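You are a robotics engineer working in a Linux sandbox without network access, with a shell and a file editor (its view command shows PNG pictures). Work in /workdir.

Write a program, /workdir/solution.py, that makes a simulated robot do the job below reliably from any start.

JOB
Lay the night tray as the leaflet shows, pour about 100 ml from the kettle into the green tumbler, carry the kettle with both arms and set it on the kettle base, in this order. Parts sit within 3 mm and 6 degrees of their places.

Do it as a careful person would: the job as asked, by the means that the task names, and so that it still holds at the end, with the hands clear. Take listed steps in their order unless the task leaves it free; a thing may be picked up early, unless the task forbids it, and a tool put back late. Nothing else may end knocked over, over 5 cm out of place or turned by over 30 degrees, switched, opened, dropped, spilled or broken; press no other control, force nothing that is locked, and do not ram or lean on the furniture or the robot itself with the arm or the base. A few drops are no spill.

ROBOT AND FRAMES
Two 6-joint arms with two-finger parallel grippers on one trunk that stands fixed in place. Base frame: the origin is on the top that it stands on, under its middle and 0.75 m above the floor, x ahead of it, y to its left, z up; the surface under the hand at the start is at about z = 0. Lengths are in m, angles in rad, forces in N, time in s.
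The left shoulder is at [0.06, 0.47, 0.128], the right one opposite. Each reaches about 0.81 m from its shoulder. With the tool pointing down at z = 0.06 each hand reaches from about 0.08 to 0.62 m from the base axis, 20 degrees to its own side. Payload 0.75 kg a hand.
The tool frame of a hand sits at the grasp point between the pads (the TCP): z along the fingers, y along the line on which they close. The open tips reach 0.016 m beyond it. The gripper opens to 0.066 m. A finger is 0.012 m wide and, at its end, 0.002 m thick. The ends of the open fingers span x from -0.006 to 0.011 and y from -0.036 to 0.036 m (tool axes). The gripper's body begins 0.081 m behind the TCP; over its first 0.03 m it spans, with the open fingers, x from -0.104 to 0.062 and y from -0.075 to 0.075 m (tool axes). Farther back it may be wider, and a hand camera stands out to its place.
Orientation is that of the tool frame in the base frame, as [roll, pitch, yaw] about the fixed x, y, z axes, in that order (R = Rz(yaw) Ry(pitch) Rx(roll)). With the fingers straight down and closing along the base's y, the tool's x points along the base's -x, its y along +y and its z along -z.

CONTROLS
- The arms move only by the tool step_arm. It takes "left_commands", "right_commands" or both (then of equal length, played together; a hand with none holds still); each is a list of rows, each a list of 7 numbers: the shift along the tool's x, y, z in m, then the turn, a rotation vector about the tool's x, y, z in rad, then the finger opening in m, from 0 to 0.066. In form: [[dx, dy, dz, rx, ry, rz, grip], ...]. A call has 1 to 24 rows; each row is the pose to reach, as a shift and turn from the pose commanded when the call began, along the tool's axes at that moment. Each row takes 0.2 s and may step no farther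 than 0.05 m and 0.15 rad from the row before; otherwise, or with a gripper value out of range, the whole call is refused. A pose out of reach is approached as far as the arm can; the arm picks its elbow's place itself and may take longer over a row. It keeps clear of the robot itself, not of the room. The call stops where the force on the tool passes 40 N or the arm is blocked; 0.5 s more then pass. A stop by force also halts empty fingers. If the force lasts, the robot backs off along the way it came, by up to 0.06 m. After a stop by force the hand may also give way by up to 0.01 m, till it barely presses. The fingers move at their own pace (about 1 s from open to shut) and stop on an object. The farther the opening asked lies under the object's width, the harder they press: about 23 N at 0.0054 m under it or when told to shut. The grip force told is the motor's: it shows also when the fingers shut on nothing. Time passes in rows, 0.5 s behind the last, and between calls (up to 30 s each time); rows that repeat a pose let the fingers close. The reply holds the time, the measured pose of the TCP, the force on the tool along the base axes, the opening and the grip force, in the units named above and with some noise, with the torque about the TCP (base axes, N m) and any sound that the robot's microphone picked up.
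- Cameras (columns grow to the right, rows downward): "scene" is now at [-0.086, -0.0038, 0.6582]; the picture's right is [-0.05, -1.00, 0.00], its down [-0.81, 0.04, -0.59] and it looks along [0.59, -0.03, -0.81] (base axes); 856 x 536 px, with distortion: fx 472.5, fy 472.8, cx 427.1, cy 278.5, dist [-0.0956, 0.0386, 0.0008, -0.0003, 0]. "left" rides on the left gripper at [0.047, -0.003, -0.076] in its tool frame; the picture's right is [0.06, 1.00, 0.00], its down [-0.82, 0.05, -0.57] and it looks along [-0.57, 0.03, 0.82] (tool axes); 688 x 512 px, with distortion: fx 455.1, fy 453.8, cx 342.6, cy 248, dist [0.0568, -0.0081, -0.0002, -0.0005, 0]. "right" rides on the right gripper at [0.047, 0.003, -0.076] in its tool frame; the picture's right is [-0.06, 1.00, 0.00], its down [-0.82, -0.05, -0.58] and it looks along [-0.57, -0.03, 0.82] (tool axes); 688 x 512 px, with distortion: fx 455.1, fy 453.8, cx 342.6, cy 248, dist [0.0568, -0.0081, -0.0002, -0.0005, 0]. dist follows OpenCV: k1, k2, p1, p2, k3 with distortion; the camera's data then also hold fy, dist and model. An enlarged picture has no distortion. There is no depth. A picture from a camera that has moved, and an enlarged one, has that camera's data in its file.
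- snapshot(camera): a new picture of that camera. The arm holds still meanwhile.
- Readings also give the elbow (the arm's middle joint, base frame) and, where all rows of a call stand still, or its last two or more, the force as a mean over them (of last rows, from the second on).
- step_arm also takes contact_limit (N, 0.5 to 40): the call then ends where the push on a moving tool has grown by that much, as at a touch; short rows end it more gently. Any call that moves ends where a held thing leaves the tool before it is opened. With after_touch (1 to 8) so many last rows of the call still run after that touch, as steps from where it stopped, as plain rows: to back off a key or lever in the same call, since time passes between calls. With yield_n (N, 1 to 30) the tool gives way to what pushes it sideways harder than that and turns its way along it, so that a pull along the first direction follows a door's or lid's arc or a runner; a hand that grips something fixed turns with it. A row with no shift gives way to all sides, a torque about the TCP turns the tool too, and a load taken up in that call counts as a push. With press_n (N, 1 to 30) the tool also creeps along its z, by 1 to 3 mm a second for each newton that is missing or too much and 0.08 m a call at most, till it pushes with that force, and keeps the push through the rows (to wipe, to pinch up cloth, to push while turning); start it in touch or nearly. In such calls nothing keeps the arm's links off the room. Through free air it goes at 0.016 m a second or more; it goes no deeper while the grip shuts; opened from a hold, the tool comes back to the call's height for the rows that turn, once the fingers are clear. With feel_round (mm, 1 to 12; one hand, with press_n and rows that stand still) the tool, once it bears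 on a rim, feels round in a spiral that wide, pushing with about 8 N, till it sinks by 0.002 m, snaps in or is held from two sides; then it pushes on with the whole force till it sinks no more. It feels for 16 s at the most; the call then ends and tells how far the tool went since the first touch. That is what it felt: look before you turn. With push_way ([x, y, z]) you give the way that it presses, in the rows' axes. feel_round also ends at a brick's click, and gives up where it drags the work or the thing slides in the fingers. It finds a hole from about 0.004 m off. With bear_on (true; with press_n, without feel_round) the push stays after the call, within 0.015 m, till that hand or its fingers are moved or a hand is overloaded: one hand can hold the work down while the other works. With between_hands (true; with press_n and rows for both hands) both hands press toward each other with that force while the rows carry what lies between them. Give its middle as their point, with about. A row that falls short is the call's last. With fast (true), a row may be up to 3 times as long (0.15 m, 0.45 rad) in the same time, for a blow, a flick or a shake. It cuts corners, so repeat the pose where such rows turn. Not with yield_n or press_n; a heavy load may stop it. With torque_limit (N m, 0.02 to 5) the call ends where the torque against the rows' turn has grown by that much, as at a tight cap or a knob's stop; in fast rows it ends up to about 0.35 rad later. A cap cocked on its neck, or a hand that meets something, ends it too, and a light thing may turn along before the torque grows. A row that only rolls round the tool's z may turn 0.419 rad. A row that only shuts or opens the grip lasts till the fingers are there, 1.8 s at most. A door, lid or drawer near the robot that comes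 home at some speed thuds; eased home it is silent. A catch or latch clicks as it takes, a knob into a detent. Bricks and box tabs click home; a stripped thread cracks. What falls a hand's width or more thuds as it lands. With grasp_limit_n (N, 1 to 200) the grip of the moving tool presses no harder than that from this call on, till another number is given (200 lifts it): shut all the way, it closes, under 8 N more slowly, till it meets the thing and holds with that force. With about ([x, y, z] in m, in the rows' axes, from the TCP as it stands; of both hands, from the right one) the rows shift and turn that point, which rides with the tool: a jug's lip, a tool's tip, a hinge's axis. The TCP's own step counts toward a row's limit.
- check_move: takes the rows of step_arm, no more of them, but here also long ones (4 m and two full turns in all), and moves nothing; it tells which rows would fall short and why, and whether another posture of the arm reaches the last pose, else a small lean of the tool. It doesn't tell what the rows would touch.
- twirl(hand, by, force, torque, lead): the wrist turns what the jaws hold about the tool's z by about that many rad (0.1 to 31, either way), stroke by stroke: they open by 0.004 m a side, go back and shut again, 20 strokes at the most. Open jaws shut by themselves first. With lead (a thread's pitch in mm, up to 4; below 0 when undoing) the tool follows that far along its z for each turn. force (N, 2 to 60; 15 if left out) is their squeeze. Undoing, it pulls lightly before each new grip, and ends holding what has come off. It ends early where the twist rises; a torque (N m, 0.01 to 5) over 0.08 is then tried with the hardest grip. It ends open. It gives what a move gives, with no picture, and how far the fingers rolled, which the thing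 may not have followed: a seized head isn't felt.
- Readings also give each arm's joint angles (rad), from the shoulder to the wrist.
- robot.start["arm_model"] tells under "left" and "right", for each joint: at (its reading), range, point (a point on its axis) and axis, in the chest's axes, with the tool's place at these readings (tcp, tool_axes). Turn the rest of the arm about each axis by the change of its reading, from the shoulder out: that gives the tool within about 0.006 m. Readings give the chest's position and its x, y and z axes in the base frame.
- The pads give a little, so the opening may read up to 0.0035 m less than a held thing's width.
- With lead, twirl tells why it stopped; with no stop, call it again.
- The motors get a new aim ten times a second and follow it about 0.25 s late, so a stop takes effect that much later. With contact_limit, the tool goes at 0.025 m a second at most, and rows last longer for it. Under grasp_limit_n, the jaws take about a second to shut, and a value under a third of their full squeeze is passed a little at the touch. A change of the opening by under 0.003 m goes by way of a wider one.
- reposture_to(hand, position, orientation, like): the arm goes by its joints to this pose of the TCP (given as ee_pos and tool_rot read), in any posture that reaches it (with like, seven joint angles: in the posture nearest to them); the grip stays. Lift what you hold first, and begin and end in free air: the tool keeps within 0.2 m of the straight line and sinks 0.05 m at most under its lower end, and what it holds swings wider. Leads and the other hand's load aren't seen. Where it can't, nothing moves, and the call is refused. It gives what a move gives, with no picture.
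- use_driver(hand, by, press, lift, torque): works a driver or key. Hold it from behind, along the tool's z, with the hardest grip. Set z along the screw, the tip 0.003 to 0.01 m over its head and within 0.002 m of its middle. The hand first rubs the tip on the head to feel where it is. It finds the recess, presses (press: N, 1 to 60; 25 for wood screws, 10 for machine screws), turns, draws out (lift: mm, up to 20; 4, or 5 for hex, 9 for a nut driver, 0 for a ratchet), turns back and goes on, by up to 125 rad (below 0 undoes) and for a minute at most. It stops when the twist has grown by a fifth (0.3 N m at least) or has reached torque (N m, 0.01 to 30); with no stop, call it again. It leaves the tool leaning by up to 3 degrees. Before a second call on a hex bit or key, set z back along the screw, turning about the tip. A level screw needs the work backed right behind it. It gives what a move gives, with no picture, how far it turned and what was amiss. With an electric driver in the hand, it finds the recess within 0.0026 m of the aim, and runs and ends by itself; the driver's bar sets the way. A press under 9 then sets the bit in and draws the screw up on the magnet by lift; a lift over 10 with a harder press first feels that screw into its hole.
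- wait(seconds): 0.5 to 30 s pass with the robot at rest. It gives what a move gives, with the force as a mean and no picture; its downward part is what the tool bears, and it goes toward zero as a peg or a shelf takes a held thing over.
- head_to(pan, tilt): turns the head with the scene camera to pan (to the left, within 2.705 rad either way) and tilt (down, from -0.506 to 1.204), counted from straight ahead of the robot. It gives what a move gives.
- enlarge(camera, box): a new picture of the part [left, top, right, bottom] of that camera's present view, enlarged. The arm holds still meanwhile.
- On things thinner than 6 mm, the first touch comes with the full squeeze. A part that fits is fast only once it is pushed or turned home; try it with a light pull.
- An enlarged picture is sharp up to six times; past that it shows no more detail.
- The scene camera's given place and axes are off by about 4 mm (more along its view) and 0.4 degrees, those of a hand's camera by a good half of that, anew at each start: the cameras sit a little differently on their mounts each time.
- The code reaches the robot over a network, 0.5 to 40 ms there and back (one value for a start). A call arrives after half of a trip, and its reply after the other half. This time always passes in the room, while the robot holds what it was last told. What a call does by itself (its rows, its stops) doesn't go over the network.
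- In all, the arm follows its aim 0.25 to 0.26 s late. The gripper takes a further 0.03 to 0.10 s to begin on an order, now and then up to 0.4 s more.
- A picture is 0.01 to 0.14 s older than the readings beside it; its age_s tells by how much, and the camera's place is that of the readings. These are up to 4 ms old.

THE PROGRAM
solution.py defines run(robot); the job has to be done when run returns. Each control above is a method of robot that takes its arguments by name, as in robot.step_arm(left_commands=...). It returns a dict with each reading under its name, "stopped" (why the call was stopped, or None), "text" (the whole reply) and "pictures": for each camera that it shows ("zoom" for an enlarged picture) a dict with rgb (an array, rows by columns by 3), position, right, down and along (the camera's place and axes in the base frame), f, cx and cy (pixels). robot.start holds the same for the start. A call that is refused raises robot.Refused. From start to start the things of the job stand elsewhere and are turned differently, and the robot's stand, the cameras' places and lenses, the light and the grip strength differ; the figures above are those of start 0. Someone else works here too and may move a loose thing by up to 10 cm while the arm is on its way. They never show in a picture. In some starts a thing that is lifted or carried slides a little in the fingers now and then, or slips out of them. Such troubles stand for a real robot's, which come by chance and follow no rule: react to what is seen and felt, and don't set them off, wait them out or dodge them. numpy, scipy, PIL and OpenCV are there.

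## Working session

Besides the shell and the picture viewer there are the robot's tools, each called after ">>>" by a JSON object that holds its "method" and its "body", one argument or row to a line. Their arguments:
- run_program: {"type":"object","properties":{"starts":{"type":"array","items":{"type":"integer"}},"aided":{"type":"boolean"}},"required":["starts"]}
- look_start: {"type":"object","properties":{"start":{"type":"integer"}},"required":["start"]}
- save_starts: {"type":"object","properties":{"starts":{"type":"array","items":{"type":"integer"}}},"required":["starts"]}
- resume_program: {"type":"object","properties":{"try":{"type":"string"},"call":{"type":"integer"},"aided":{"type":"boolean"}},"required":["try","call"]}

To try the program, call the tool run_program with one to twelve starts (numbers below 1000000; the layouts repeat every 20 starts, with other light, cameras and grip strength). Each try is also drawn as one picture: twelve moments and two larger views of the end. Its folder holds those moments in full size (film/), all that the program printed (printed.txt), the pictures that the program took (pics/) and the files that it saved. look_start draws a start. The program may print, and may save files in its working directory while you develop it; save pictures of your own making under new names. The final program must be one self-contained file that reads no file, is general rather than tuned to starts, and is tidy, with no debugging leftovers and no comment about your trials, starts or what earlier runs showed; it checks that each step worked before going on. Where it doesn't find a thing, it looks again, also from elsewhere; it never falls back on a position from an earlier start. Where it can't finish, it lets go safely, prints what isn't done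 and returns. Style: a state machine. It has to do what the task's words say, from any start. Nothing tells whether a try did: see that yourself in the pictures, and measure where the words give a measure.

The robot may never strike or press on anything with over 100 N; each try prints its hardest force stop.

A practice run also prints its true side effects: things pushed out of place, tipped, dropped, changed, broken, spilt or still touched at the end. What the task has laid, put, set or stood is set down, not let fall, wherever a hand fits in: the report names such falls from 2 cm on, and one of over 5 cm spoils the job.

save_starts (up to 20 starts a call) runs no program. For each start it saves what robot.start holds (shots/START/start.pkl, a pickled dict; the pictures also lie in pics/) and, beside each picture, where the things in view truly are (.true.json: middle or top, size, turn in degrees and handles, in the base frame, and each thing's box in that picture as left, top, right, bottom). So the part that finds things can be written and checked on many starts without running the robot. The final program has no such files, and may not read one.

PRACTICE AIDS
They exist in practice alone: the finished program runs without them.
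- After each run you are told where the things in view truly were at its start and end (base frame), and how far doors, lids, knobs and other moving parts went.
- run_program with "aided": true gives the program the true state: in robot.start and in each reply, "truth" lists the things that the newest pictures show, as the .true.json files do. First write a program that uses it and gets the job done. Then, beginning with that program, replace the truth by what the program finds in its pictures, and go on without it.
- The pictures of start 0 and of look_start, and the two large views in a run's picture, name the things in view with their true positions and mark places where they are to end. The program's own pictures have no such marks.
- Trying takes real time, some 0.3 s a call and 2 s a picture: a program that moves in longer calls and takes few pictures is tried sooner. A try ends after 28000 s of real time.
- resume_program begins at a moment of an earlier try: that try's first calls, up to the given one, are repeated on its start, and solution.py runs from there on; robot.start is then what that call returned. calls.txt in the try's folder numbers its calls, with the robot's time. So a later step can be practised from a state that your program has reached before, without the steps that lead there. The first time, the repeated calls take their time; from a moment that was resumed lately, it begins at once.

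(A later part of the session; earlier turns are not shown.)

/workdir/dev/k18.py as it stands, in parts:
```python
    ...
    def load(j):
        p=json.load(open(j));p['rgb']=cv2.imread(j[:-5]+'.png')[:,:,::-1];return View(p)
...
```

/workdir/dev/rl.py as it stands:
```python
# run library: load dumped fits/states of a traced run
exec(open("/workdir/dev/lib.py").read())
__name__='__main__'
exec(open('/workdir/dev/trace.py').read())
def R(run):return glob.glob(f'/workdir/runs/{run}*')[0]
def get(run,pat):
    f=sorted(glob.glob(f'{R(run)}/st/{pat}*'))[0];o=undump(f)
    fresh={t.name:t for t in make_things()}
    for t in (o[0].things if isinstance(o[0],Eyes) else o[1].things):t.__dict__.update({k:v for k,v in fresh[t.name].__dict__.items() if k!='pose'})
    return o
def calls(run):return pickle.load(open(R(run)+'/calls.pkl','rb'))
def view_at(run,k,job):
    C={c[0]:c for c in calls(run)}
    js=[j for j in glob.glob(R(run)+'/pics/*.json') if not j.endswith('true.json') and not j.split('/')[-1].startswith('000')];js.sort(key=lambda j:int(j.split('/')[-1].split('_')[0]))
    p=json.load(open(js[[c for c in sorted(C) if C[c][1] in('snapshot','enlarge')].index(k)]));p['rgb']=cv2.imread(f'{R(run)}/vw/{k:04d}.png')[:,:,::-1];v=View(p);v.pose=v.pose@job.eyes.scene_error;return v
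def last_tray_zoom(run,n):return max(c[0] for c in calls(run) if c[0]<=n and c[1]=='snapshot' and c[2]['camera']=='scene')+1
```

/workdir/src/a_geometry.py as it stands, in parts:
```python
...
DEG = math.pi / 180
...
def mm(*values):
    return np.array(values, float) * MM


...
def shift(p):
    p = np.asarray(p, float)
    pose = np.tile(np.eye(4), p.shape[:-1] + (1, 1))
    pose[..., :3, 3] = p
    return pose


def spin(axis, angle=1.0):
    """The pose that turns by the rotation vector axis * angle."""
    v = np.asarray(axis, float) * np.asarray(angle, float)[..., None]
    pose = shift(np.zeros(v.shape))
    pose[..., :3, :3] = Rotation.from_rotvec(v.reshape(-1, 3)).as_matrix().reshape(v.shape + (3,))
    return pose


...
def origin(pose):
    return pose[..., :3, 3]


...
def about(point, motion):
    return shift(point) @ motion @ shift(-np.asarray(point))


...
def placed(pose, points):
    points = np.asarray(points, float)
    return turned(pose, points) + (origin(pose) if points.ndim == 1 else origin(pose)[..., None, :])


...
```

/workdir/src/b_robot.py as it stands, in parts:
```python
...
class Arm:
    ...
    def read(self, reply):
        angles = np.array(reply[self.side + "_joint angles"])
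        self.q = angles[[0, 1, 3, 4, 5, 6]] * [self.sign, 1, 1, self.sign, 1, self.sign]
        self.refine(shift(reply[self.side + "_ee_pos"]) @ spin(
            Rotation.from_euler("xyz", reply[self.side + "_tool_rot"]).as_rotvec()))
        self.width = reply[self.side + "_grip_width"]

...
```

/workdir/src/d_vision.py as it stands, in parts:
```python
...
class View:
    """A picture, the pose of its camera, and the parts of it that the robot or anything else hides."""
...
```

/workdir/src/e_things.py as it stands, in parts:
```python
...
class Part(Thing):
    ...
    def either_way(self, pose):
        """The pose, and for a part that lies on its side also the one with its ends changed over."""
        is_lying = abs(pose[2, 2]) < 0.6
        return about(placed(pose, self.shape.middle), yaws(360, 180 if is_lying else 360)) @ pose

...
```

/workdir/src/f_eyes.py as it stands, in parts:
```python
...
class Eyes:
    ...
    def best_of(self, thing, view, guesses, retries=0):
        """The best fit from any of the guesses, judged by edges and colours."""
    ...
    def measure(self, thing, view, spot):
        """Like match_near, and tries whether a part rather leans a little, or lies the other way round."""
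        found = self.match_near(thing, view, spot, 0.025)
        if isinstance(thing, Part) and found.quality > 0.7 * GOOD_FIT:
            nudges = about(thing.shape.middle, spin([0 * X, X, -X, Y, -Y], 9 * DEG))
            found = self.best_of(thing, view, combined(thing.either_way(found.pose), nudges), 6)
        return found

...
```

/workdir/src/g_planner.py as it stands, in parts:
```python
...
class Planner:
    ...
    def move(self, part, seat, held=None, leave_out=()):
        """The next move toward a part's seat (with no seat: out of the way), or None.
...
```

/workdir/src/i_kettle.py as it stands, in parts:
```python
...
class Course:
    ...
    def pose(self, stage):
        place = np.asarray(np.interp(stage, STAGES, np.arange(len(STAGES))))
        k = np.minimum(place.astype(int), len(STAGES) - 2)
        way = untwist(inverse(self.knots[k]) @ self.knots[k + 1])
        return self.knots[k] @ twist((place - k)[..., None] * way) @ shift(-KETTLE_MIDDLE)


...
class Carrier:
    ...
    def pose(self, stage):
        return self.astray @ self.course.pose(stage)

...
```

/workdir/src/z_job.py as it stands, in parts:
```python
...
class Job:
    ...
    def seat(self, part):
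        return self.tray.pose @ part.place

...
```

```bash
cd /workdir && cat src/c_shapes.py src/d_vision.py
```

```text
# ---------------------------------------------------------------------------------- shapes

class Shape:
    """The edges of a body, as rows: place, way, the normals of both faces, length, and 1 for a line
    that shows wherever it is in sight or 0 for one that shows only as part of the outline."""

    def __init__(self, *rows):
        rows = np.vstack(rows)
        self.points, self.ways, self.first, self.second = (rows[:, k:k + 3] for k in (0, 3, 6, 9))
        self.lengths, self.drawn = rows[:, 12], rows[:, 13] > 0
        self.middle = (self.points.min(0) + self.points.max(0)) / 2
        self.size = norm(self.points - self.middle).max()

    def shown(self, eye):
        """Which edge points show from this place."""
        sight = unit(eye - self.points)
        first, second = dot(self.first, sight), dot(self.second, sight)
        return np.flatnonzero((first * second < 0) | (self.drawn & (np.maximum(first, second) > 0.15)))


def edge(start, end, first, second, drawn=True, spacing=3 * MM):
    count = max(1, round(norm(end - start) / spacing))
    places = start + (np.arange(count)[:, None] + 0.5) / count * (end - start)
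    return np.c_[places, np.tile(np.r_[unit(end - start), first, second, norm(end - start) / count, drawn], (count, 1))]


def moved(rows, pose):
    return np.c_[placed(pose, rows[:, :3]), turned(pose, rows[:, 3:12].reshape(-1, 3)).reshape(-1, 9), rows[:, 12:]]


def oblong(length, width, x=0, y=0, steps=1):
    """Corners (mm) of a rectangle, and the ways they move as it swells; with steps it swells round."""
    corners = np.array([(x + a * length / 2, y + b * width / 2, 0) for a, b in ((1, 1), (-1, 1), (-1, -1), (1, -1))])
    if steps == 1:
        return corners, circle(4) * math.sqrt(2)
    angle = (np.arange(4)[:, None] + np.linspace(0, 1, steps)).ravel() * math.pi / 2
    return np.repeat(corners, steps, 0), np.stack([np.cos(angle), np.sin(angle), 0 * angle], -1)


def disc(x=0, y=0):
    return np.tile([x, y, 0.0], (48, 1)), circle(48)


def skin(rings, drawn, spacing=3 * MM, is_recess=False):
    """The edges of a surface that joins rings of corner points."""
    around = np.roll(rings, -1, 1) - rings
    faces = unit(np.cross(around[:-1] + around[1:], np.diff(rings, axis=0)))
    axes = unit(np.cross(rings, around).sum(1))[:, None] + 0 * rings
    layers = [axes[0], *faces, faces[-1]] if is_recess else [-axes[0], *faces, axes[-1]]
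    rows = []
    for j, k in np.ndindex(rings.shape[:2]):
        rows.append(edge(rings[j, k], rings[j, k] + around[j, k], layers[j][k], layers[j + 1][k], drawn[j], spacing))
        if j and not is_recess:
            sides = faces[j - 1, k - 1], faces[j - 1, k]
            rows.append(edge(rings[j - 1, k], rings[j, k], *sides, dot(*sides) < 0.75, spacing))
    return np.vstack(rows)


def loft(outline, profile, spacing=3 * MM):
    """The edges of an outline that is swollen by each (swell, height, drawn) of a profile in turn.
    A profile that runs downward makes a recess."""
    corners, ways = outline
    rings = np.array([corners + swell * ways + z * Z for swell, z, _ in profile]) * MM
    return skin(rings, [drawn for _, _, drawn in profile], spacing, profile[0][1] > profile[-1][1])


def stripe(corners, normal, spacing=3 * MM):
    """A line through corners (mm) on a face."""
    return np.vstack([edge(mm(*a), mm(*b), normal, normal, True, spacing) for a, b in zip(corners, corners[1:])])


def holder_cheek(side):
    """One half of the card holder, without the edges that lie deep in the slot."""
    section = np.array([(0, 0, 0), (12, 0, 0), (12, 29.8, 0), (3.7, 29.8, 0), (1.6, 26.8, 0), (1.6, 13, 0)])
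    rows = loft((section, 0 * section), [(0, -30, 1), (0, 30, 1)])
    rows = moved(rows, spin(Z, math.pi * side) @ frame(np.zeros(3), X, Z))
    x, y, z = np.abs(rows[:, :3]).T / MM
    return rows[(y > 1.7) | (z > 26.7) | ((x > 29.9) & ((z > 13) | (z < 0.1)))]


def card_shape():
    """The card and its printed border. Its short corners count more: seen edge on, only they tell where it is."""
    slab = loft(oblong(70.3, 2), [(0, 0, 1), (0, 60, 1)])
    return Shape(slab, *5 * [slab[np.abs(slab[:, 4]) > 0.9]], *(
        stripe([(-x, side, 4), (-x, side, z), (x, side, z), (x, side, 4)], side * Y)
        for side in (-1, 1) for x, z in ((31.8, 55.8), (32.6, 56.6))))


def handle_rings(course):
    """Oval rings along a course of (x, z, thickness, width) in mm."""
    course = np.array(course) * MM
    middles = np.c_[course[:, 0], 0 * course[:, 0], course[:, 1]]
    oval = np.sign(circle(16)) * np.abs(circle(16)) ** 0.75
    return np.array([placed(frame(middle, way, Y), oval * [thickness / 2, width / 2, 0])
                     for middle, way, (thickness, width) in zip(middles, np.gradient(middles, axis=0), course[:, 2:])])


RECESS = [(0, 15, 1), (0, 5, 1)]
TRAY_SHAPE = Shape(
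    loft(oblong(226, 96, steps=5), [(12, 0, 0), (12, 15, 1)], 8 * MM),
    loft(disc(-75, 0), [(27.2, 15, 1), (27.2, 5, 1)]), loft(disc(85, 26), [(20.8, 15, 1), (20.8, 5, 1)]),
    loft(oblong(45.7, 45.7, 8, 24), RECESS, 5 * MM), loft(oblong(61.3, 25.3, 50, -35), RECESS, 5 * MM))
BOARD_SHAPE = Shape(loft(oblong(250, 130, steps=5), [(10, 0, 0), (10, 8, 1)], 8 * MM))
LEAFLET_SHAPE = Shape(stripe([(-210, -98, 0), (210, -98, 0), (210, 45, 265), (-210, 45, 265), (-210, -98, 0)],
                             unit(mm(0, -265, 143)), 10 * MM))
HOLDER_SHAPE = Shape(holder_cheek(0), holder_cheek(1))
CARD_SHAPE = card_shape()
TIN_SHAPE = Shape(loft(oblong(37, 37, steps=4), [(1.5, 0, 0), (3.2, 0.8, 0), (4, 2.5, 0), (4, 52.6, 1), (4, 59.8, 0),
                                                 (3.4, 61.2, 0), (2, 61.8, 0)]))
JAR_SHAPE = Shape(loft(disc(), [(17, 0, 0), (20, 3, 0), (20, 13.2, 1), (20, 27.4, 1), (20, 36, 1), (20, 44.3, 0),
                                (19, 45.3, 1)]))
# The short normal makes the inner rim show from above only.
TUMBLER_SHAPE = Shape(loft(disc(), [(26, 0, 1), (29.3, 110, 1)]),
                      stripe(np.r_[circle(48), circle(48)[:1]] * 26.6 + 110 * Z, 0.25 * Z))

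# The kettle's frame lies on the desk under its axis when it stands on its base; x points to the handle.
KETTLE_WALL = [(78.5, 26, 0), (78.5, 26.5, 1), (78, 60, 0), (74.5, 100, 0), (66, 140, 0), (57, 175, 0), (54, 188, 0),
               (53, 189, 0)]
HANDLE_COURSE = [(60, 190, 23, 41), (82, 189.5, 23, 40), (100, 184, 24, 38), (112, 171, 24, 36), (118.3, 150, 23, 35),
                 (119.7, 127, 23, 34), (118, 100, 22, 33), (112.7, 78.5, 22, 33), (104.3, 60, 22, 32), (93, 47, 22, 31)]
SPOUT = mm(-77.5, 0, 179.5)


def kettle_shape():
    """The steel wall (not where the handle's black spine covers it), the lid, the handle and the spout."""
    wall = loft(disc(), KETTLE_WALL, 8 * MM)[48:]
    lid = loft(disc(), [(50, 189, 1), (50, 188, 0)], 8 * MM)[:48]
    return Shape(wall[(wall[:, 0] < 0.04) | (np.abs(wall[:, 2] - 0.107) > 0.078)], lid,
                 skin(handle_rings(HANDLE_COURSE), [0] * 10, 5 * MM)[16:-16],
                 stripe([(-50, -21, 181), SPOUT / MM, (-50, 21, 181)], Z))


KETTLE_SHAPE = kettle_shape()


# ---------------------------------------------------------------------------------- pictures

class View:
    """A picture, the pose of its camera, and the parts of it that the robot or anything else hides."""

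    def __init__(self, picture, arm=None):
        self.rgb = np.asarray(picture["rgb"], np.float32)
        self.focal = np.array([picture["f"], picture.get("fy", picture["f"])])
        self.centre = np.array([picture["cx"], picture["cy"]])
        self.lens = np.array(picture.get("dist", np.zeros(5)), float)
        self.pose = camera_pose(picture)
        self.arm = arm
        self.slack = 0.0  # how far the camera may be from where it is thought to be
        self.hidden = self.robot = np.zeros(self.rgb.shape[:2], np.uint8)
        self.blurs = {}
        self.desk_tint = np.zeros(3)

    def project(self, points):
        local = placed(inverse(self.pose), points)
        x, y = (local[..., k] / np.maximum(local[..., 2], 0.005) for k in (0, 1))
        k1, k2, p1, p2, k3 = self.lens
        r = np.minimum(x * x + y * y, 2.0)
        swell = 1 + r * (k1 + r * (k2 + r * k3))
        return np.stack([x * swell + 2 * p1 * x * y + p2 * (r + 2 * x * x),
                         y * swell + 2 * p2 * x * y + p1 * (r + 2 * y * y)], -1) * self.focal + self.centre

    def rays(self, pixels):
        plain = ((np.asarray(pixels, float) - self.centre) / self.focal).reshape(-1, 1, 2)
        plain = cv2.undistortPoints(plain, np.eye(3), self.lens)[:, 0]
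        return turned(self.pose, np.c_[plain, np.ones(len(plain))])

    def on_level(self, pixels, z):
        rays, eye = self.rays(pixels), origin(self.pose)
        return eye + rays * (z - eye[2]) / np.minimum(rays[:, 2:], -0.01)

    def grain(self, points):
        """The width of a pixel at these points."""
        return placed(inverse(self.pose), points)[..., 2] / self.focal[0]

    def cover(self, points, margin=0.0, mask=None):
        """Marks in a mask what lies behind the convex hull of the points."""
        mask = np.zeros_like(self.robot) if mask is None else mask
        points = points[self.grain(points) * self.focal[0] > 0.008]
        if len(points) > 2:
            hull = cv2.convexHull(self.project(points).clip(-4000, 4000).astype(np.int32))
            cv2.fillConvexPoly(mask, hull, 1)
            cv2.polylines(mask, [hull], True, 1, int(np.clip(2 * margin / self.grain(points).max(), 1, 200)))
        return mask

    def hide(self, points, margin=0.002):
        self.cover(points, margin, self.hidden)

    def in_sight(self, pixels):
        u, v = np.rint(pixels).astype(int).T
        height, width = self.hidden.shape
        inside = (u > 2) & (u < width - 3) & (v > 2) & (v < height - 3)
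        return inside & (self.hidden[v.clip(0, height - 1), u.clip(0, width - 1)] == 0)

    def sample(self, pixels, blur):
        blur = round(2 * blur) / 2
        if blur not in self.blurs:
            self.blurs[blur] = cv2.GaussianBlur(self.rgb, (0, 0), blur)
        pixels = pixels.astype(np.float32)
        return cv2.remap(self.blurs[blur], pixels[..., 0], pixels[..., 1], cv2.INTER_LINEAR,
                         borderMode=cv2.BORDER_REPLICATE)

    def tints(self, pixels):
        red, green, blue = np.moveaxis(np.log(self.sample(pixels, 1.0) + 4), -1, 0)
        return np.stack([red - green, blue - green, green], -1) - self.desk_tint

    def outline(self, shape, pose):
        """The shape's edge points that face the camera: places, pixels, normals in the picture, lengths."""
        chosen = shape.shown(placed(inverse(pose), origin(self.pose)))
        points = placed(pose, shape.points[chosen])
        pixels = self.project(points)
        along = (self.project(points + 1e-4 * turned(pose, shape.ways[chosen])) - pixels) / 1e-4
        lengths = shape.lengths[chosen] * np.minimum(norm(along) * self.grain(points), 1)
        return points, pixels, unit(along[:, ::-1] * [-1, 1]), lengths

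    def steps(self, pixels, normals, reach):
        """The three clearest steps in colour across each pixel: how far off they are, and how clear (0 to 1)."""
        stride = max(0.5, reach / 16)
        offsets = np.arange(-18, 19) * stride
        across = pixels[:, None] + normals[:, None] * offsets[:, None]
        beside = (normals[:, ::-1] * [-1, 1])[:, None] * max(1.5, 2 * stride)
        colours = sum(self.sample(across + k * beside, max(0.8, 0.8 * stride)) for k in (-1, 0, 1)) / 3
        rise = norm(colours[:, 2:] - colours[:, :-2]) / (2 * math.sqrt(stride))
        before, here, after = rise[:, :-2], rise[:, 1:-1], rise[:, 2:]
        peaks = np.where((here > before) & (here >= after), here, 0)
        exact = offsets[2:-2] + 0.5 * stride * (before - after) / np.minimum(before - 2 * here + after, -1e-6)
        clear = peaks / (colours[:, 2:-2].mean(-1) + 25)
        best = np.argsort(-clear, 1)[:, :3]
        clear = np.take_along_axis(clear, best, 1)
        return np.take_along_axis(exact, best, 1), clear ** 2 / (clear ** 2 + 0.02 ** 2 + (0.3 * clear[:, :1]) ** 2)


class Match:
    """A shape's pose, fitted to its edges in one view or more.

    spread says how far (m, rad) the pose may lie from the guess, about the shape's middle and along the
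    axes. Edge points under the floor are left out. The first of the reaches is how far edges are sought.
    The state holds the shift and turn from the guess, and a shift for each view."""

    def __init__(self, shape, guess, views, spread, reaches, floor, axes, state=None):
        self.shape, self.views, self.floor = shape, views, floor
        self.state = np.zeros(6 + 3 * len(views)) if state is None else state
        self.pose = about(placed(guess, shape.middle), twist(self.state[:6])) @ guess
        spreads = np.r_[np.broadcast_to(spread[0], 3), np.broadcast_to(spread[1], 3),
                        np.repeat([view.slack + 1e-6 for view in views], 3)]
        self.prior = np.diag(spreads ** -2.0)
        basis = np.kron(np.eye(2), axes[:3, :3])
        self.prior[:6, :6] = basis @ self.prior[:6, :6] @ basis.T
        self.quality = self.worth = self.seen = 0.0
        self.information = np.zeros((6, 6))
        for reach in reaches:
            sightings = [self.sight(k, reach) for k in range(len(views))]
            sightings = [sighting for sighting in sightings if sighting]
            if not sightings:
                break
            self.improve(*map(np.concatenate, zip(*sightings)), reach)

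    def merit(self):
        return self.quality - 0.004 * self.state @ self.prior @ self.state

    def jolted(self, random):
        """A state near this one, from which to fit anew."""
        return self.state + 0.6 * np.linalg.solve(np.linalg.cholesky(self.prior).T, random.normal(size=len(self.state)))

    def pose_in(self, k):
        """The pose as view k has it."""
        return shift(self.state[6 + 3 * k:9 + 3 * k]) @ self.pose

    def anchor_views(self):
        """Moves the cameras so that all views agree on the shape's place."""
        for view, offset in zip(self.views, self.state[6:].reshape(-1, 3)):
            view.pose, view.slack = shift(-offset) @ view.pose, min(view.slack, 0.0004)

    def sight(self, k, reach):
        """How each edge point in view k moves with the state, and where edges lie across it (m)."""
        view, pose = self.views[k], self.pose_in(k)
        outline = view.outline(self.shape, pose)
        keep = view.in_sight(outline[1]) & (outline[0][:, 2] > self.floor) & (view.grain(outline[0]) > 0)
        if keep.sum() < 8:
            return None
        points, pixels, normals, lengths = (values[keep] for values in outline)
        grain = view.grain(points)
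        offsets, clear = view.steps(pixels, normals, reach / np.median(grain))
        pull = np.stack([dot(view.project(points + 1e-4 * axis) - pixels, normals) for axis in (X, Y, Z)], -1)
        pull *= grain[:, None] / 1e-4
        slopes = np.zeros((len(points), len(self.state)))
        slopes[:, :3] = slopes[:, 6 + 3 * k:9 + 3 * k] = pull
        slopes[:, 3:6] = np.cross(points - placed(pose, self.shape.middle), pull)
        return slopes, offsets * grain[:, None], clear, lengths, np.hypot(0.45 * grain, 0.0002)

    def improve(self, slopes, offsets, clear, lengths, noise, reach):
        change = np.zeros(len(self.state))
        for width in np.geomspace(0.6 * reach, 0.2 * reach, 7):
            width = np.maximum(width, 1.5 * noise)
            votes = clear / (1 + ((offsets - (slopes @ change)[:, None]) / width[:, None]) ** 2) ** 2
            best = np.arange(len(votes)), votes.argmax(1)
            weights = votes[best] * lengths / 0.006 / np.maximum(noise, 0.3 * width) ** 2
            normal = slopes.T @ (slopes * weights[:, None])
            pull = slopes.T @ (weights * offsets[best]) - self.prior @ self.state
            change = np.linalg.solve(normal + self.prior, pull)
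        self.state += change
        self.pose = about(placed(self.pose, self.shape.middle), twist(change[:6])) @ self.pose
        self.information = normal[:6, :6]
        misses = (offsets - (slopes @ change)[:, None]) / (2.5 * noise[:, None])
        self.seen = lengths.sum()
        self.quality = (clear * np.exp(-misses ** 2)).max(1) @ lengths / max(self.seen, 2.5 * self.shape.size)


def search(view, shape, poses, reach, floor=-1.0):
    """Slides each pose at its height to where its edges fit the picture best; gives the poses, best first."""
    grain = float(view.grain(placed(poses[0], shape.middle)))
    scale = min(1.0, grain / max(0.0012, shape.size / 45))
    small = cv2.resize(view.rgb, None, fx=scale, fy=scale, interpolation=cv2.INTER_AREA)
    small = cv2.GaussianBlur(np.log(small + 25), (0, 0), 0.7)
    du, dv = (cv2.Sobel(small, -1, *order, scale=0.125) for order in ((1, 0), (0, 1)))
    hidden = cv2.resize(view.hidden, small.shape[1::-1], interpolation=cv2.INTER_NEAREST) > 0
    whole, maps = (du ** 2 + dv ** 2).sum(-1), []
    for angle in np.arange(8) * math.pi / 8:
        part = ((du * math.cos(angle) + dv * math.sin(angle)) ** 2).sum(-1)
        clear = (part / (whole + 0.03 ** 2)) ** 2
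        clear = cv2.GaussianBlur(clear, (0, 0), 1.0) - 0.5 * cv2.blur(clear, (15, 15))
        maps.append(np.where(hidden, 0.1, clear))
    span = math.ceil(reach * scale / grain)
    padded = np.pad(np.array(maps, np.float32), [(0, 0)] + 2 * [(2 * span + 1, 2 * span + 1)], constant_values=0.1)
    windows = np.lib.stride_tricks.sliding_window_view(padded, (2 * span + 1, 2 * span + 1), (1, 2))
    found = []
    for pose in poses:
        points, pixels, normals, lengths = view.outline(shape, pose)
        cells = np.rint((pixels + 0.5) * scale - 0.5).astype(int) + span + 1
        u, v = cells.clip(0, np.array(windows.shape[2:0:-1]) - 1).T
        ways = np.rint(heading(normals) * 8 / math.pi).astype(int) % 8
        lengths = lengths * (points[:, 2] > floor)
        scores = np.tensordot(lengths / (lengths.sum() + 1e-9), windows[ways, v, u], 1)
        slide = (np.array(np.unravel_index(scores.argmax(), scores.shape))[::-1] - span) / scale
        middle = placed(pose, shape.middle)
        found.append((scores.max(), shift(view.on_level(view.project(middle) + slide, middle[2])[0] - middle) @ pose))
    return [pose for _, pose in sorted(found, key=lambda pair: -pair[0])]
```

```bash
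cd /workdir && python -c "
import cv2,numpy as np
a=cv2.imread('runs/023_start128/pics/276_zoom.png');b=cv2.imread('runs/023_start128/pics/279_right.png');c=cv2.imread('runs/023_start128/pics/284_zoom.png');d=cv2.imread('runs/023_start128/pics/282_scene.png')
r=lambda i:cv2.resize(i,(720,460))
cv2.imwrite('v/a.png',np.vstack([np.hstack([r(a),r(b)]),np.hstack([r(c),r(d)])]))
"; grep -n "tumbler" runs/024_start128/trace.txt | head -40; cat runs/023_start128/pics/279_right.json; cat src/b_robot.py | sed -n 1,140p
```

```text
11:  15    measure tumbler q0.75 w0.57 seen381 (array([433.5, -85. ,  29.5]), 'lean90')
156: 215    plan tumbler right cost5.9 final0 lean1>0 h28 roll0 from[378.5 -89.5  29.8] to[  61.1 -243.9   29.2]
157: 215 REACH tumbler clock347 real642 cpu47
158: 218    match_before_hand tumbler q0.74 w0.00 seen372 [ 4.8 -1.3  1.2]mm [-0.9 -2.9  1.9]deg
160: 219 GRASP tumbler clock360 real659 cpu48
162: 221    match_resting tumbler q0.72 w0.00 seen256 [-1.1  1.  -0.8]mm [ 0.   0.2 -0. ]deg
164: 223 LIFT tumbler clock364 real668 cpu49
165: 226    match_held tumbler q0.69 w0.00 seen332 [-1.6 -0.6  0.4]mm [-0.1  1.3  0. ]deg
166: 226 CARRY tumbler clock366 real676 cpu50
167: 226    plan tumbler right cost4.4 final0 lean3>1 h29 roll0 from[377.4 -93.   61. ] to[  61.1 -243.9   29.2]
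168: 227 ALIGN tumbler clock373 real691 cpu52
169: 230    match_held tumbler q0.75 w0.00 seen307 [-0.1  0.6  0.2]mm [0.6 0.7 0. ]deg
170: 230 INSERT tumbler clock374 real696 cpu52
172: 236    match_held tumbler q0.76 w0.00 seen309 [ 1.3 -0.4 -0.3]mm [-0.4 -1.9  0. ]deg
173: 236 RELEASE tumbler clock380 real710 cpu52
175: 239 LOOK tumbler clock385 real719 cpu52
180: 242 CHOOSE tumbler clock390 real730 cpu53
181: 243    plan tumbler left cost2.4 final1 lean50>40 h88 roll0 from[  61.4 -245.5   28.1] to[274.  190.1   4.9]
182: 243 REACH tumbler clock390 real732 cpu53
183: 246    match_before_hand tumbler q0.81 w0.00 seen356 [-0.3  3.1 -1.2]mm [ 0.3  1.2 -0.2]deg
185: 247 GRASP tumbler clock401 real748 cpu54
187: 249    match_resting tumbler q0.84 w0.00 seen236 [0.7 0.2 0.4]mm [ 0.2 -0.5  0.1]deg
189: 251 LIFT tumbler clock406 real756 cpu54
190: 254    match_held tumbler q0.81 w0.00 seen423 [-2.1 -1.1 -0. ]mm [-0.4  1.1 -0.1]deg
191: 254 CARRY tumbler clock408 real762 cpu55
192: 254    plan tumbler left cost0.8 final1 lean47>39 h87 roll0 from[  62.8 -247.3   52.5] to[274.  190.1   4.9]
193: 256 ALIGN tumbler clock416 real778 cpu55
195: 259    match_held tumbler q0.82 w0.00 seen215 [1.9 0.1 0.2]mm [ 0.1 -1.   0. ]deg
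196: 259 INSERT tumbler clock417 real784 cpu55
199: 266    match_held tumbler q0.81 w0.00 seen214 [ 3.  -0.4  0.3]mm [-0.2 -1.8 -0. ]deg
200: 266 RELEASE tumbler clock425 real803 cpu56
202: 269 LOOK tumbler clock429 real809 cpu56
207: 273    match_seated tumbler q0.79 w0.00 seen433 [-1.  -0.8  0.2]mm [-0.  -0.2 -0. ]deg
208: 273 CHOOSE tumbler clock436 real822 cpu56
210: 274 REACH_KETTLE tumbler clock436 real824 cpu56
217: 284 GRASP_KETTLE tumbler clock459 real860 cpu59
227: 298 BRING_KETTLE tumbler clock467 real892 cpu59
238: 312 TILT tumbler clock484 real945 cpu60
277: 365 FILL tumbler clock526 real1150 cpu62
309: 418 MEASURE tumbler clock563 real1600 cpu64
{"position": [0.3602, -0.0639, 0.162], "right": [-0.0693, 0.9848, -0.1587], "down": [0.8317, 0.1449, 0.536], "along": [0.5509, -0.0949, -0.8292], "f": 455.1, "cx": 342.6, "cy": 248.0, "fy": 453.8, "dist": [0.0568, -0.0081, -0.0002, -0.0005, 0], "model": "radial", "age_s": 0.127}# ---------------------------------------------------------------------------------- the arms

UPPER_ARM, FOREARM, HAND = mm(59.55, 0, 300), 0.3, 0.1997
REACH = 0.594
JOINT_LOW = np.array([-2.0, -1.1, 0.25, -2.85, 0.22, -3.0])
JOINT_HIGH = np.array([2.0, 1.18, 2.75, 2.85, 2.14, 3.0])
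OPEN = 0.066

# A joint rests off its aim by its give times its load, and trails it by its drag.
GIVE = mm(6.3, 2.3, 1.6, 14, 10, 70)
DRAG = mm(0.8, 4.5, 1.2, 1.2, 1.5, 1.0)
DRAG_BY_LOAD = mm(0.5, 1.2, 0.8, 1, 1, 0)

# Cuts through a finger in mm: z, least x, greatest x, inner y and outer y beyond the half opening.
FINGER = np.array([(16, -4, 9, 0, 2), (5, -8, 11, 1, 7), (-6, -12, 13, 2, 13), (-19, -18, 16, 3, 20),
                   (-34, -25, 19, 5, 26), (-52, -33, 28, 7, 28), (-77, -33, 28, 7, 28)]) * MM
HAND_SOLIDS = [block(68, 150, -103, -77, x=-4), block(20, 20, -98, -78, x=53),
               block(82, 56, -142, -98, x=-79)]
HAND_HULL = [block(60, 122, -77, 16)] + HAND_SOLIDS
SHUT_HAND = [block(26, 30, -12, 16), block(44, 56, -34, -12, x=-3), block(62, 60, -77, -34, x=-2)] + HAND_SOLIDS
HAND_POINTS = np.vstack([solid.points(0.03) for solid in HAND_SOLIDS])
MAST = drum(22, 0, 700)
TRUNK = [MAST, drum(45, 0, 30)] + [
    solid.at(shift([0.06, y, 0])) for y in (-0.47, 0.47) for solid in (drum(115, 0, 20), drum(65, 0, 160))]


def fingers(opening):
    """Corner points of both fingers in the tool frame, as [finger, cut, corner]."""
    z, x0, x1, inner, outer = FINGER.T
    one = np.stack([np.stack([x, y + opening / 2, z], -1) for x in (x0, x1) for y in (inner, outer)], 1)
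    return np.stack([one, one * [1, -1, 1]])


def finger_points(opening):
    """Points on the outside of both fingers."""
    cuts = fingers(opening)
    cuts = np.concatenate([cuts, (cuts[:, 1:] + cuts[:, :-1]) / 2], 1)
    return np.concatenate([cuts, cuts[:, :, 1::2].mean(2, keepdims=True)], 2).reshape(-1, 3)


def camera_pose(picture):
    """The camera's frame: x to the right, y downward and z along its view."""
    return frame(np.array(picture["position"]), picture["along"], picture["down"])


def ideal_links(q):
    """The frames of the six joints and of the tool, seen from the shoulder."""
    waist = spin(Z, q[..., 0])
    upper = waist @ spin(Y, q[..., 1])
    fore = upper @ shift(UPPER_ARM) @ spin(Y, q[..., 2] - math.pi / 2)
    rolled = fore @ shift(FOREARM * X) @ spin(X, q[..., 3])
    bent = rolled @ spin(Y, q[..., 4])
    hand = bent @ spin(X, q[..., 5])
    tool = hand @ shift(HAND * X) @ spin(Y, math.pi / 2)
    return np.stack([waist, upper, fore, rolled, bent, hand, tool], -3)


def ideal_joints(tool):
    """The joint angles that bring the tool there (wrist bent downward), and the arm's stretch."""
    wrist = origin(tool) - HAND * tool[..., :3, 2]
    upper, stretch = norm(UPPER_ARM), norm(wrist)
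    crook = math.atan2(UPPER_ARM[0], UPPER_ARM[2])
    at_shoulder = np.arccos(np.clip((upper ** 2 + stretch ** 2 - FOREARM ** 2) / (2 * upper * stretch), -1, 1))
    at_elbow = np.arccos(np.clip((upper ** 2 + FOREARM ** 2 - stretch ** 2) / (2 * upper * FOREARM), -1, 1))
    q0 = heading(wrist)
    q1 = np.arccos(wrist[..., 2] / stretch) - at_shoulder - crook
    q2 = math.pi - at_elbow + crook
    m = spin(Y, math.pi / 2 - q1 - q2) @ spin(Z, -q0) @ tool @ spin(Y, -math.pi / 2)
    return np.stack([q0, q1, q2, np.arctan2(m[..., 1, 0], -m[..., 2, 0]), np.arccos(np.clip(m[..., 0, 0], -1, 1)),
                     np.arctan2(m[..., 0, 1], m[..., 0, 2])], -1), stretch


class Arm:
    """One arm: what its motors read, where it truly is, and what it was last told."""

    def __init__(self, side):
        self.side = side
        self.sign = 1 if side == "right" else -1
        self.shoulder = shift([0.06, -0.47 * self.sign, 0.128])
        self.errors = np.zeros(18)  # of the joints' zeros, of the arm's mount and of its camera's mount
        self.q = self.reading = self.mount = self.told = self.aim = None
        self.way = np.ones(6)
        self.trim = np.zeros(6)
        self.load = np.zeros(3)
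        self.grip = self.width = OPEN
        self.is_calibrated = False
        self.has_stopped = False  # if so, what it was last told is only roughly known

    def read(self, reply):
        angles = np.array(reply[self.side + "_joint angles"])
        self.q = angles[[0, 1, 3, 4, 5, 6]] * [self.sign, 1, 1, self.sign, 1, self.sign]
        self.refine(shift(reply[self.side + "_ee_pos"]) @ spin(
            Rotation.from_euler("xyz", reply[self.side + "_tool_rot"]).as_rotvec()))
        self.width = reply[self.side + "_grip_width"]

    def refine(self, reading):
        """The tool's pose is read more finely than the joints."""
        self.reading = reading
        exact = ideal_joints(inverse(self.shoulder) @ reading)[0]
        if np.abs(exact - self.q).max() < 0.03:
            self.q = exact

    def ideal_tool(self, q):
        return self.shoulder @ ideal_links(q)[..., 6, :, :]

    def links(self, q, errors=None):
        errors = self.errors if errors is None else errors
        return self.shoulder @ twist(errors[6:12]) @ ideal_links(q + errors[:6])

    def tool(self, q=None):
        return self.links(self.q if q is None else q)[..., 6, :, :]

    def camera(self, q, errors=None):
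        errors = self.errors if errors is None else errors
        return self.links(q, errors)[..., 6, :, :] @ self.mount @ twist(errors[12:])

    def solids(self):
        """The arm as it stands, from the fingers to the upper arm."""
        links = self.links(self.q)
        shoulder, elbow, wrist, tip = origin(links)[[0, 2, 3, 6]]
        limbs = [drum(38, 0, norm(b - a) / MM).at(frame(a, b - a, links[0, :3, 1]))
                 for a, b in ((wrist, (wrist + tip) / 2), (elbow, wrist), (shoulder, elbow))]
        return [solid.at(links[6]) for solid in HAND_HULL] + limbs

    def hulls(self):
        """Sets of points whose convex hulls cover the arm."""
        tips = placed(self.tool(), fingers(self.width).reshape(-1, 3)).reshape(2, -1, 3)
        return [*tips] + [solid.points() for solid in self.solids()[1:]]

    def solve(self, tool):
        """Joint readings for true tool poses, and how far (rad) they keep from the arm's limits."""
        q, stretch = ideal_joints(inverse(self.shoulder @ twist(self.errors[6:12])) @ tool)
        q = q - self.errors[:6]
        room = np.minimum(q - JOINT_LOW, JOINT_HIGH - q).min(-1)
        elbow_out = -np.sin(q[..., 1] + 0.2) * np.sin(q[..., 0]) * self.sign * 0.3
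        return q, np.minimum.reduce([room, (REACH - stretch) * 10, (0.09 - elbow_out) * 10])

    def gaps(self, q, tips, solids, keep_out=()):
        """How far the arm, and points that ride with its tool, keep from the solids and the desk.
```

View /workdir/v/a.png

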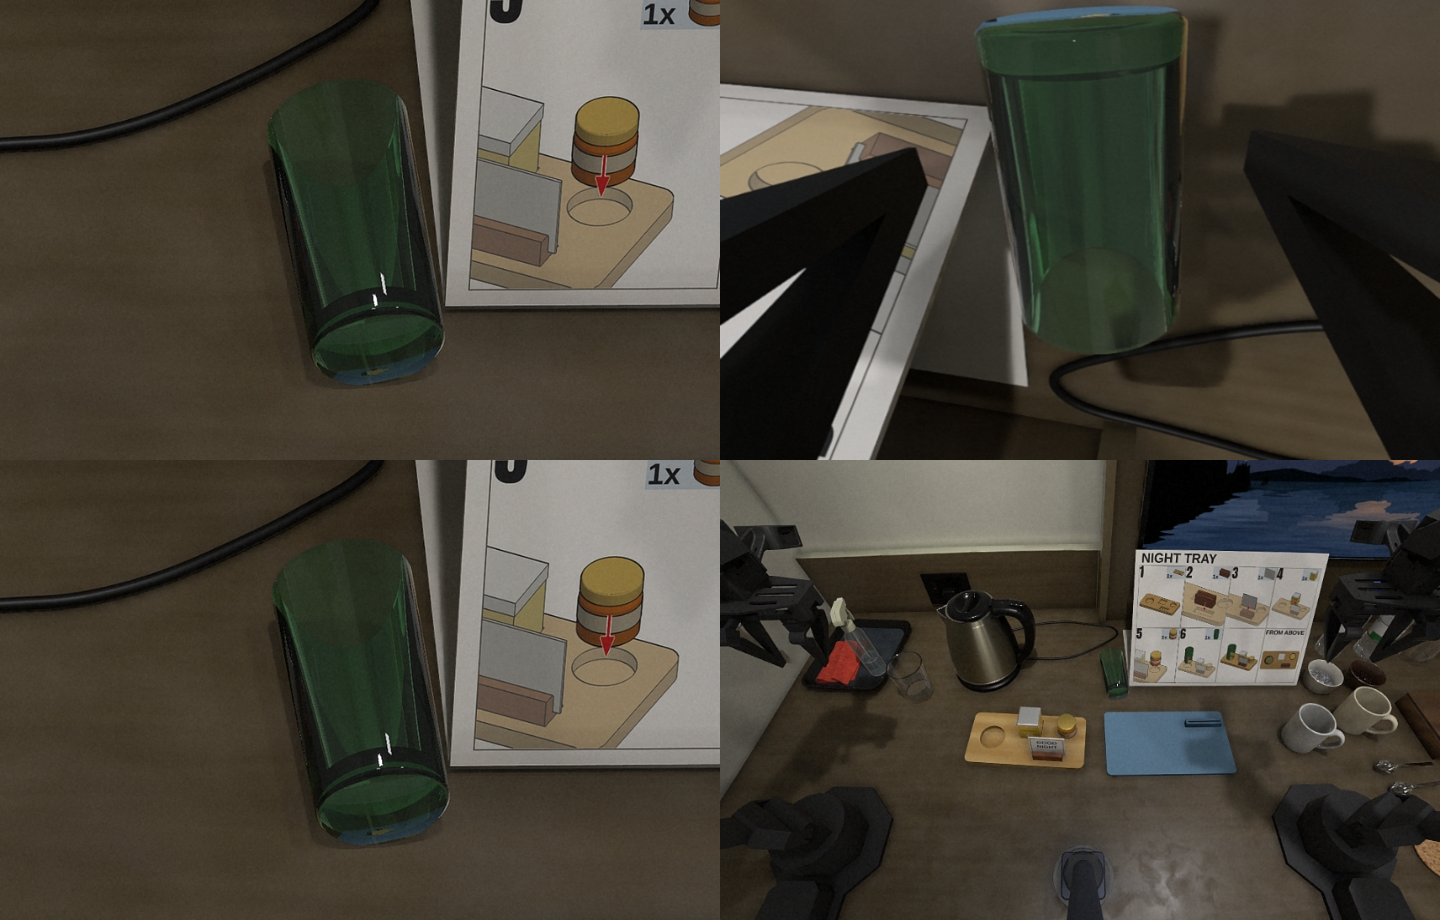

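```bash
cd /workdir && cat > dev/m1.py <<'E'
exec(open('/workdir/dev/rl.py').read())
name,job=get('024_start128','s0214_choose')
def pic(run,n):
    f=glob.glob(f'{R(run)}/pics/{n:03d}_*.json');f=[x for x in f if not x.endswith('true.json')][0];p=json.load(open(f));p['rgb']=cv2.imread(f[:-5]+'.png')[:,:,::-1];return p
tum=job.tumbler;eyes=job.eyes;P=job.planner
print('024 pose',origin(tum.pose)*1e3,tum.pose[:3,2], 'leaflet',origin(job.leaflet.pose)*1e3)
p0=tum.pose.copy()
for n in (18,276,284,314):
    v=View(pic('023_start128',n));v.pose=v.pose@eyes.scene_error;v.desk_tint=job.view.desk_tint
    tum.pose=None
    m=eyes.measure(tum,v,placed(p0,tum.shape.middle));print(n,m.quality,m.worth,origin(m.pose)*1e3,m.pose[:3,2])
    for g in tum.either_way(p0):
        m=eyes.best_of(tum,v,[g],6);print('   ',m.quality,m.worth,origin(m.pose)*1e3,m.pose[:3,2])
for g in tum.either_way(p0):
  for dy in (-6,-4,-2,0,2,4):
    line=''
    for dx in (-5,0,5):
      for a in (-3,0,3):
        tum.pose=shift(mm(dx,dy,0))@about(placed(g,tum.shape.middle),spin(Z,a*DEG))@g
        m=P.move(tum,job.seat(tum));line+=f' {m.cost:5.1f}' if m else '  none'
    print(dy,line,flush=True)
E
time python dev/m1.py; sed -n 140,175p src/b_robot.py; cat src/a_geometry.py | sed -n 120,192p
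```

```text
024 pose [378.7 -89.5  29.7] [ 1.   0.1 -0. ] leaflet [ 512.9 -330.     6.1]
18 0.7451117957664867 0.5789933241617089 [378.7 -89.5  29.7] [ 1.   0.1 -0. ]
    0.7469845325663721 0.5635098343161167 [378.6 -89.5  29.7] [ 1.   0.1 -0. ]
    0.48399786078487406 0.3729453931069413 [484.5 -76.9  39.9] [-1.  -0.1 -0.1]
276 0.7433718963012462 0.5731314907737071 [378.6 -89.5  29.6] [ 1.   0.1 -0. ]
    0.7434883420139504 0.5654866166337179 [378.6 -89.5  29.7] [ 1.   0.1 -0. ]
    0.4912828091165476 0.39629982364514543 [482.4 -77.3  43.2] [-1.  -0.1 -0.1]
284 0.7185155943397662 0.5702300792244964 [380.  -90.2  26. ] [1.  0.1 0. ]
    0.7312326703374783 0.55604218733537 [378.6 -89.5  29.7] [ 1.   0.1 -0. ]
    0.47858192487523854 0.36781216772866054 [481.8 -76.3  44.2] [-1.  -0.2 -0.1]
314 0.734805374300533 0.5775365164028069 [380.  -90.2  26.2] [1.  0.1 0. ]
    0.7452763900612535 0.5710554944499857 [378.7 -89.5  29.7] [ 1.   0.1 -0. ]
    0.4746317648311823 0.3765131878913101 [486.6 -77.4  37.5] [-1.  -0.1 -0.1]
-6    6.1   6.3   6.2   6.4   6.4   6.3   6.5   6.6   7.1
-4    6.1   6.3   5.9   6.5   6.4   6.3   6.6   6.6   7.1
-2    6.1   6.2   5.7   6.5   6.2   6.4   6.6   6.6   7.1
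0    6.1   5.8   5.6   6.3   6.0   6.4   6.7   6.7   7.1
2    6.0   5.6   5.6   6.1   6.0   6.4   6.7   6.8   7.2
4    5.8   5.5   5.6   5.8   5.9   6.3   6.5   6.9   7.2
-6    3.3   3.4   3.4   3.3   3.4   3.4   3.3   3.4   3.6
-4    3.2   3.3   3.4   3.3   3.3   3.4   3.3   3.4   3.5
-2    3.0   3.3   3.4   3.3   3.3   3.4   3.3   3.3   3.5
0    2.8   3.3   3.4   3.2   3.3   3.4   3.3   3.3   3.5
2    2.7   3.3   3.4   3.0   3.3   3.4   3.3   3.3   3.5
4    2.6   3.3   3.4   2.9   3.3   3.4   3.3   3.3   3.5

        Only those points may enter what the arm has to keep out of. The robot itself keeps the hand from
        its mast, and goes by the readings for that."""
        links = self.links(q)
        shoulder, elbow, wrist, tip = (origin(links[..., k, :, :])[..., None, :] for k in (0, 2, 3, 6))
        limbs = [a + (b - a) * np.linspace(start, end, count)[:, None] for a, b, start, end, count in
                 ((wrist, tip, 0, 0.36, 3), (elbow, wrist, 0, 0.88, 8), (shoulder, elbow, 0.55, 0.85, 3))]
        tool, avoided = links[..., 6, :, :], [*solids, *keep_out]
        return np.minimum.reduce([
            np.minimum(clearance(points, others, radius), points[..., 2].min(-1) - radius) for points, others, radius in
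            ((placed(tool, tips), solids, 0.0), (placed(tool, HAND_POINTS), avoided, 0.005),
             (np.concatenate(limbs, -2), avoided, 0.045), (placed(self.ideal_tool(q), HAND_POINTS), [MAST], 0.007))])

    def torques(self, q, load):
        """What the arm's weight and a load on its tool put on each joint."""
        links = np.moveaxis(self.links(q), -3, 0)
        at = origin(links)
        axes = np.array([links[k, ..., :3, axis] for k, axis in enumerate((2, 1, 1, 0, 1, 0))])
        torque = dot(np.cross(at[6] - at[:6], load), axes)
        for start, end, share, weight, joints in ((1, 2, 0.74, 7.8, 2), (2, 3, 0.49, 10.9, 3), (3, 6, 0.52, 11, 5)):
            middle = at[start] + share * (at[end] - at[start])
            torque[:joints] += dot(np.cross(middle - at[:joints], -weight * Z), axes[:joints])
        return np.moveaxis(torque, 0, -1)

    def command(self, q):
        """The pose to ask for so that the soft joints go on to q."""
        moved = np.abs(q - self.aim) > 0.0015
        self.way = np.where(moved, np.sign(q - self.aim), self.way)
        self.aim = np.where(moved, q, self.aim)
        torque = self.torques(q, self.load)
        return self.ideal_tool(q + self.trim - GIVE * torque + self.way * (DRAG + DRAG_BY_LOAD * np.abs(torque)))

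    def line(self, tool, step, start=None):
        """Joint readings along the straight way to a tool pose, in steps of about this length."""
        start = self.tool(self.aim) if start is None else start
        way = untwist(inverse(start) @ tool)

def levelled(pose):
    """The pose turned the short way until its z points up."""
    return shift(origin(pose)) @ spin(unit(np.cross(pose[..., :3, 2], Z)), lean(pose)) @ turning(pose)


def standing(pose):
    """The pose set upright on the desk."""
    return shift(-pose[2, 3] * Z) @ levelled(pose)


def circle(count):
    angle = (np.arange(count) + 0.5) * 2 * math.pi / count
    return np.stack([np.cos(angle), np.sin(angle), 0 * angle], -1)


def lattice(low, high, spacing):
    """Points on the faces of a box."""
    axes = [np.linspace(a, b, 1 + max(1, math.ceil((b - a) / spacing))) for a, b in zip(low, high)]
    points = np.array(list(itertools.product(*axes)))
    return points[((points == low) | (points == high)).any(1)]


class Solid:
    """A box, or the upright cylinder that fills it."""

    def __init__(self, low, high, is_round=False, pose=np.eye(4)):
        self.low, self.high, self.is_round, self.pose = np.array(low), np.array(high), is_round, pose

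    def at(self, pose):
        return Solid(self.low, self.high, self.is_round, pose @ self.pose)

    def distance(self, points):
        half = (self.high - self.low) / 2
        local = np.abs(placed(inverse(self.pose), points) - self.low - half)
        if self.is_round:
            beyond = [np.hypot(local[..., 0], local[..., 1]) - half[0], local[..., 2] - half[2]]
        else:
            beyond = [local[..., k] - half[k] for k in range(3)]
        outside = np.sqrt(sum(np.maximum(b, 0) ** 2 for b in beyond))
        return outside + np.minimum(np.maximum.reduce(beyond), 0)

    def points(self, spacing=1.0):
        if not self.is_round:
            return placed(self.pose, lattice(self.low, self.high, spacing))
        half = (self.high - self.low) / 2
        heights = np.linspace(-half[2], half[2], 1 + math.ceil(2 * half[2] / spacing))
        rings = circle(20) * half[0] + heights[:, None, None] * Z
        return placed(self.pose, rings.reshape(-1, 3) + self.low + half)


def block(length, width, bottom, top, x=0, y=0):
    """A box from measures in mm."""
    return Solid(mm(x - length / 2, y - width / 2, bottom), mm(x + length / 2, y + width / 2, top))


def drum(radius, bottom, top):
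    """A cylinder from measures in mm."""
    return Solid(mm(-radius, -radius, bottom), mm(radius, radius, top), True)


def clearance(points, solids, radius=0.0, most=0.1):
    """The least distance from each set of balls to the solids, as far as it is under the most."""
    sets = points.reshape((-1,) + points.shape[-2:])
    middles = sets.mean(1)
    spans = norm(sets - middles[:, None]).max(1)
    least = np.full(len(sets), most + radius)
    for solid in solids:
        near = solid.distance(middles) - spans < least
        least[near] = np.minimum(least[near], solid.distance(sets[near]).min(1))
    return least.reshape(points.shape[:-2]) - radius


real	2m40.178s
user	2m31.412s
sys	0m8.854s
```

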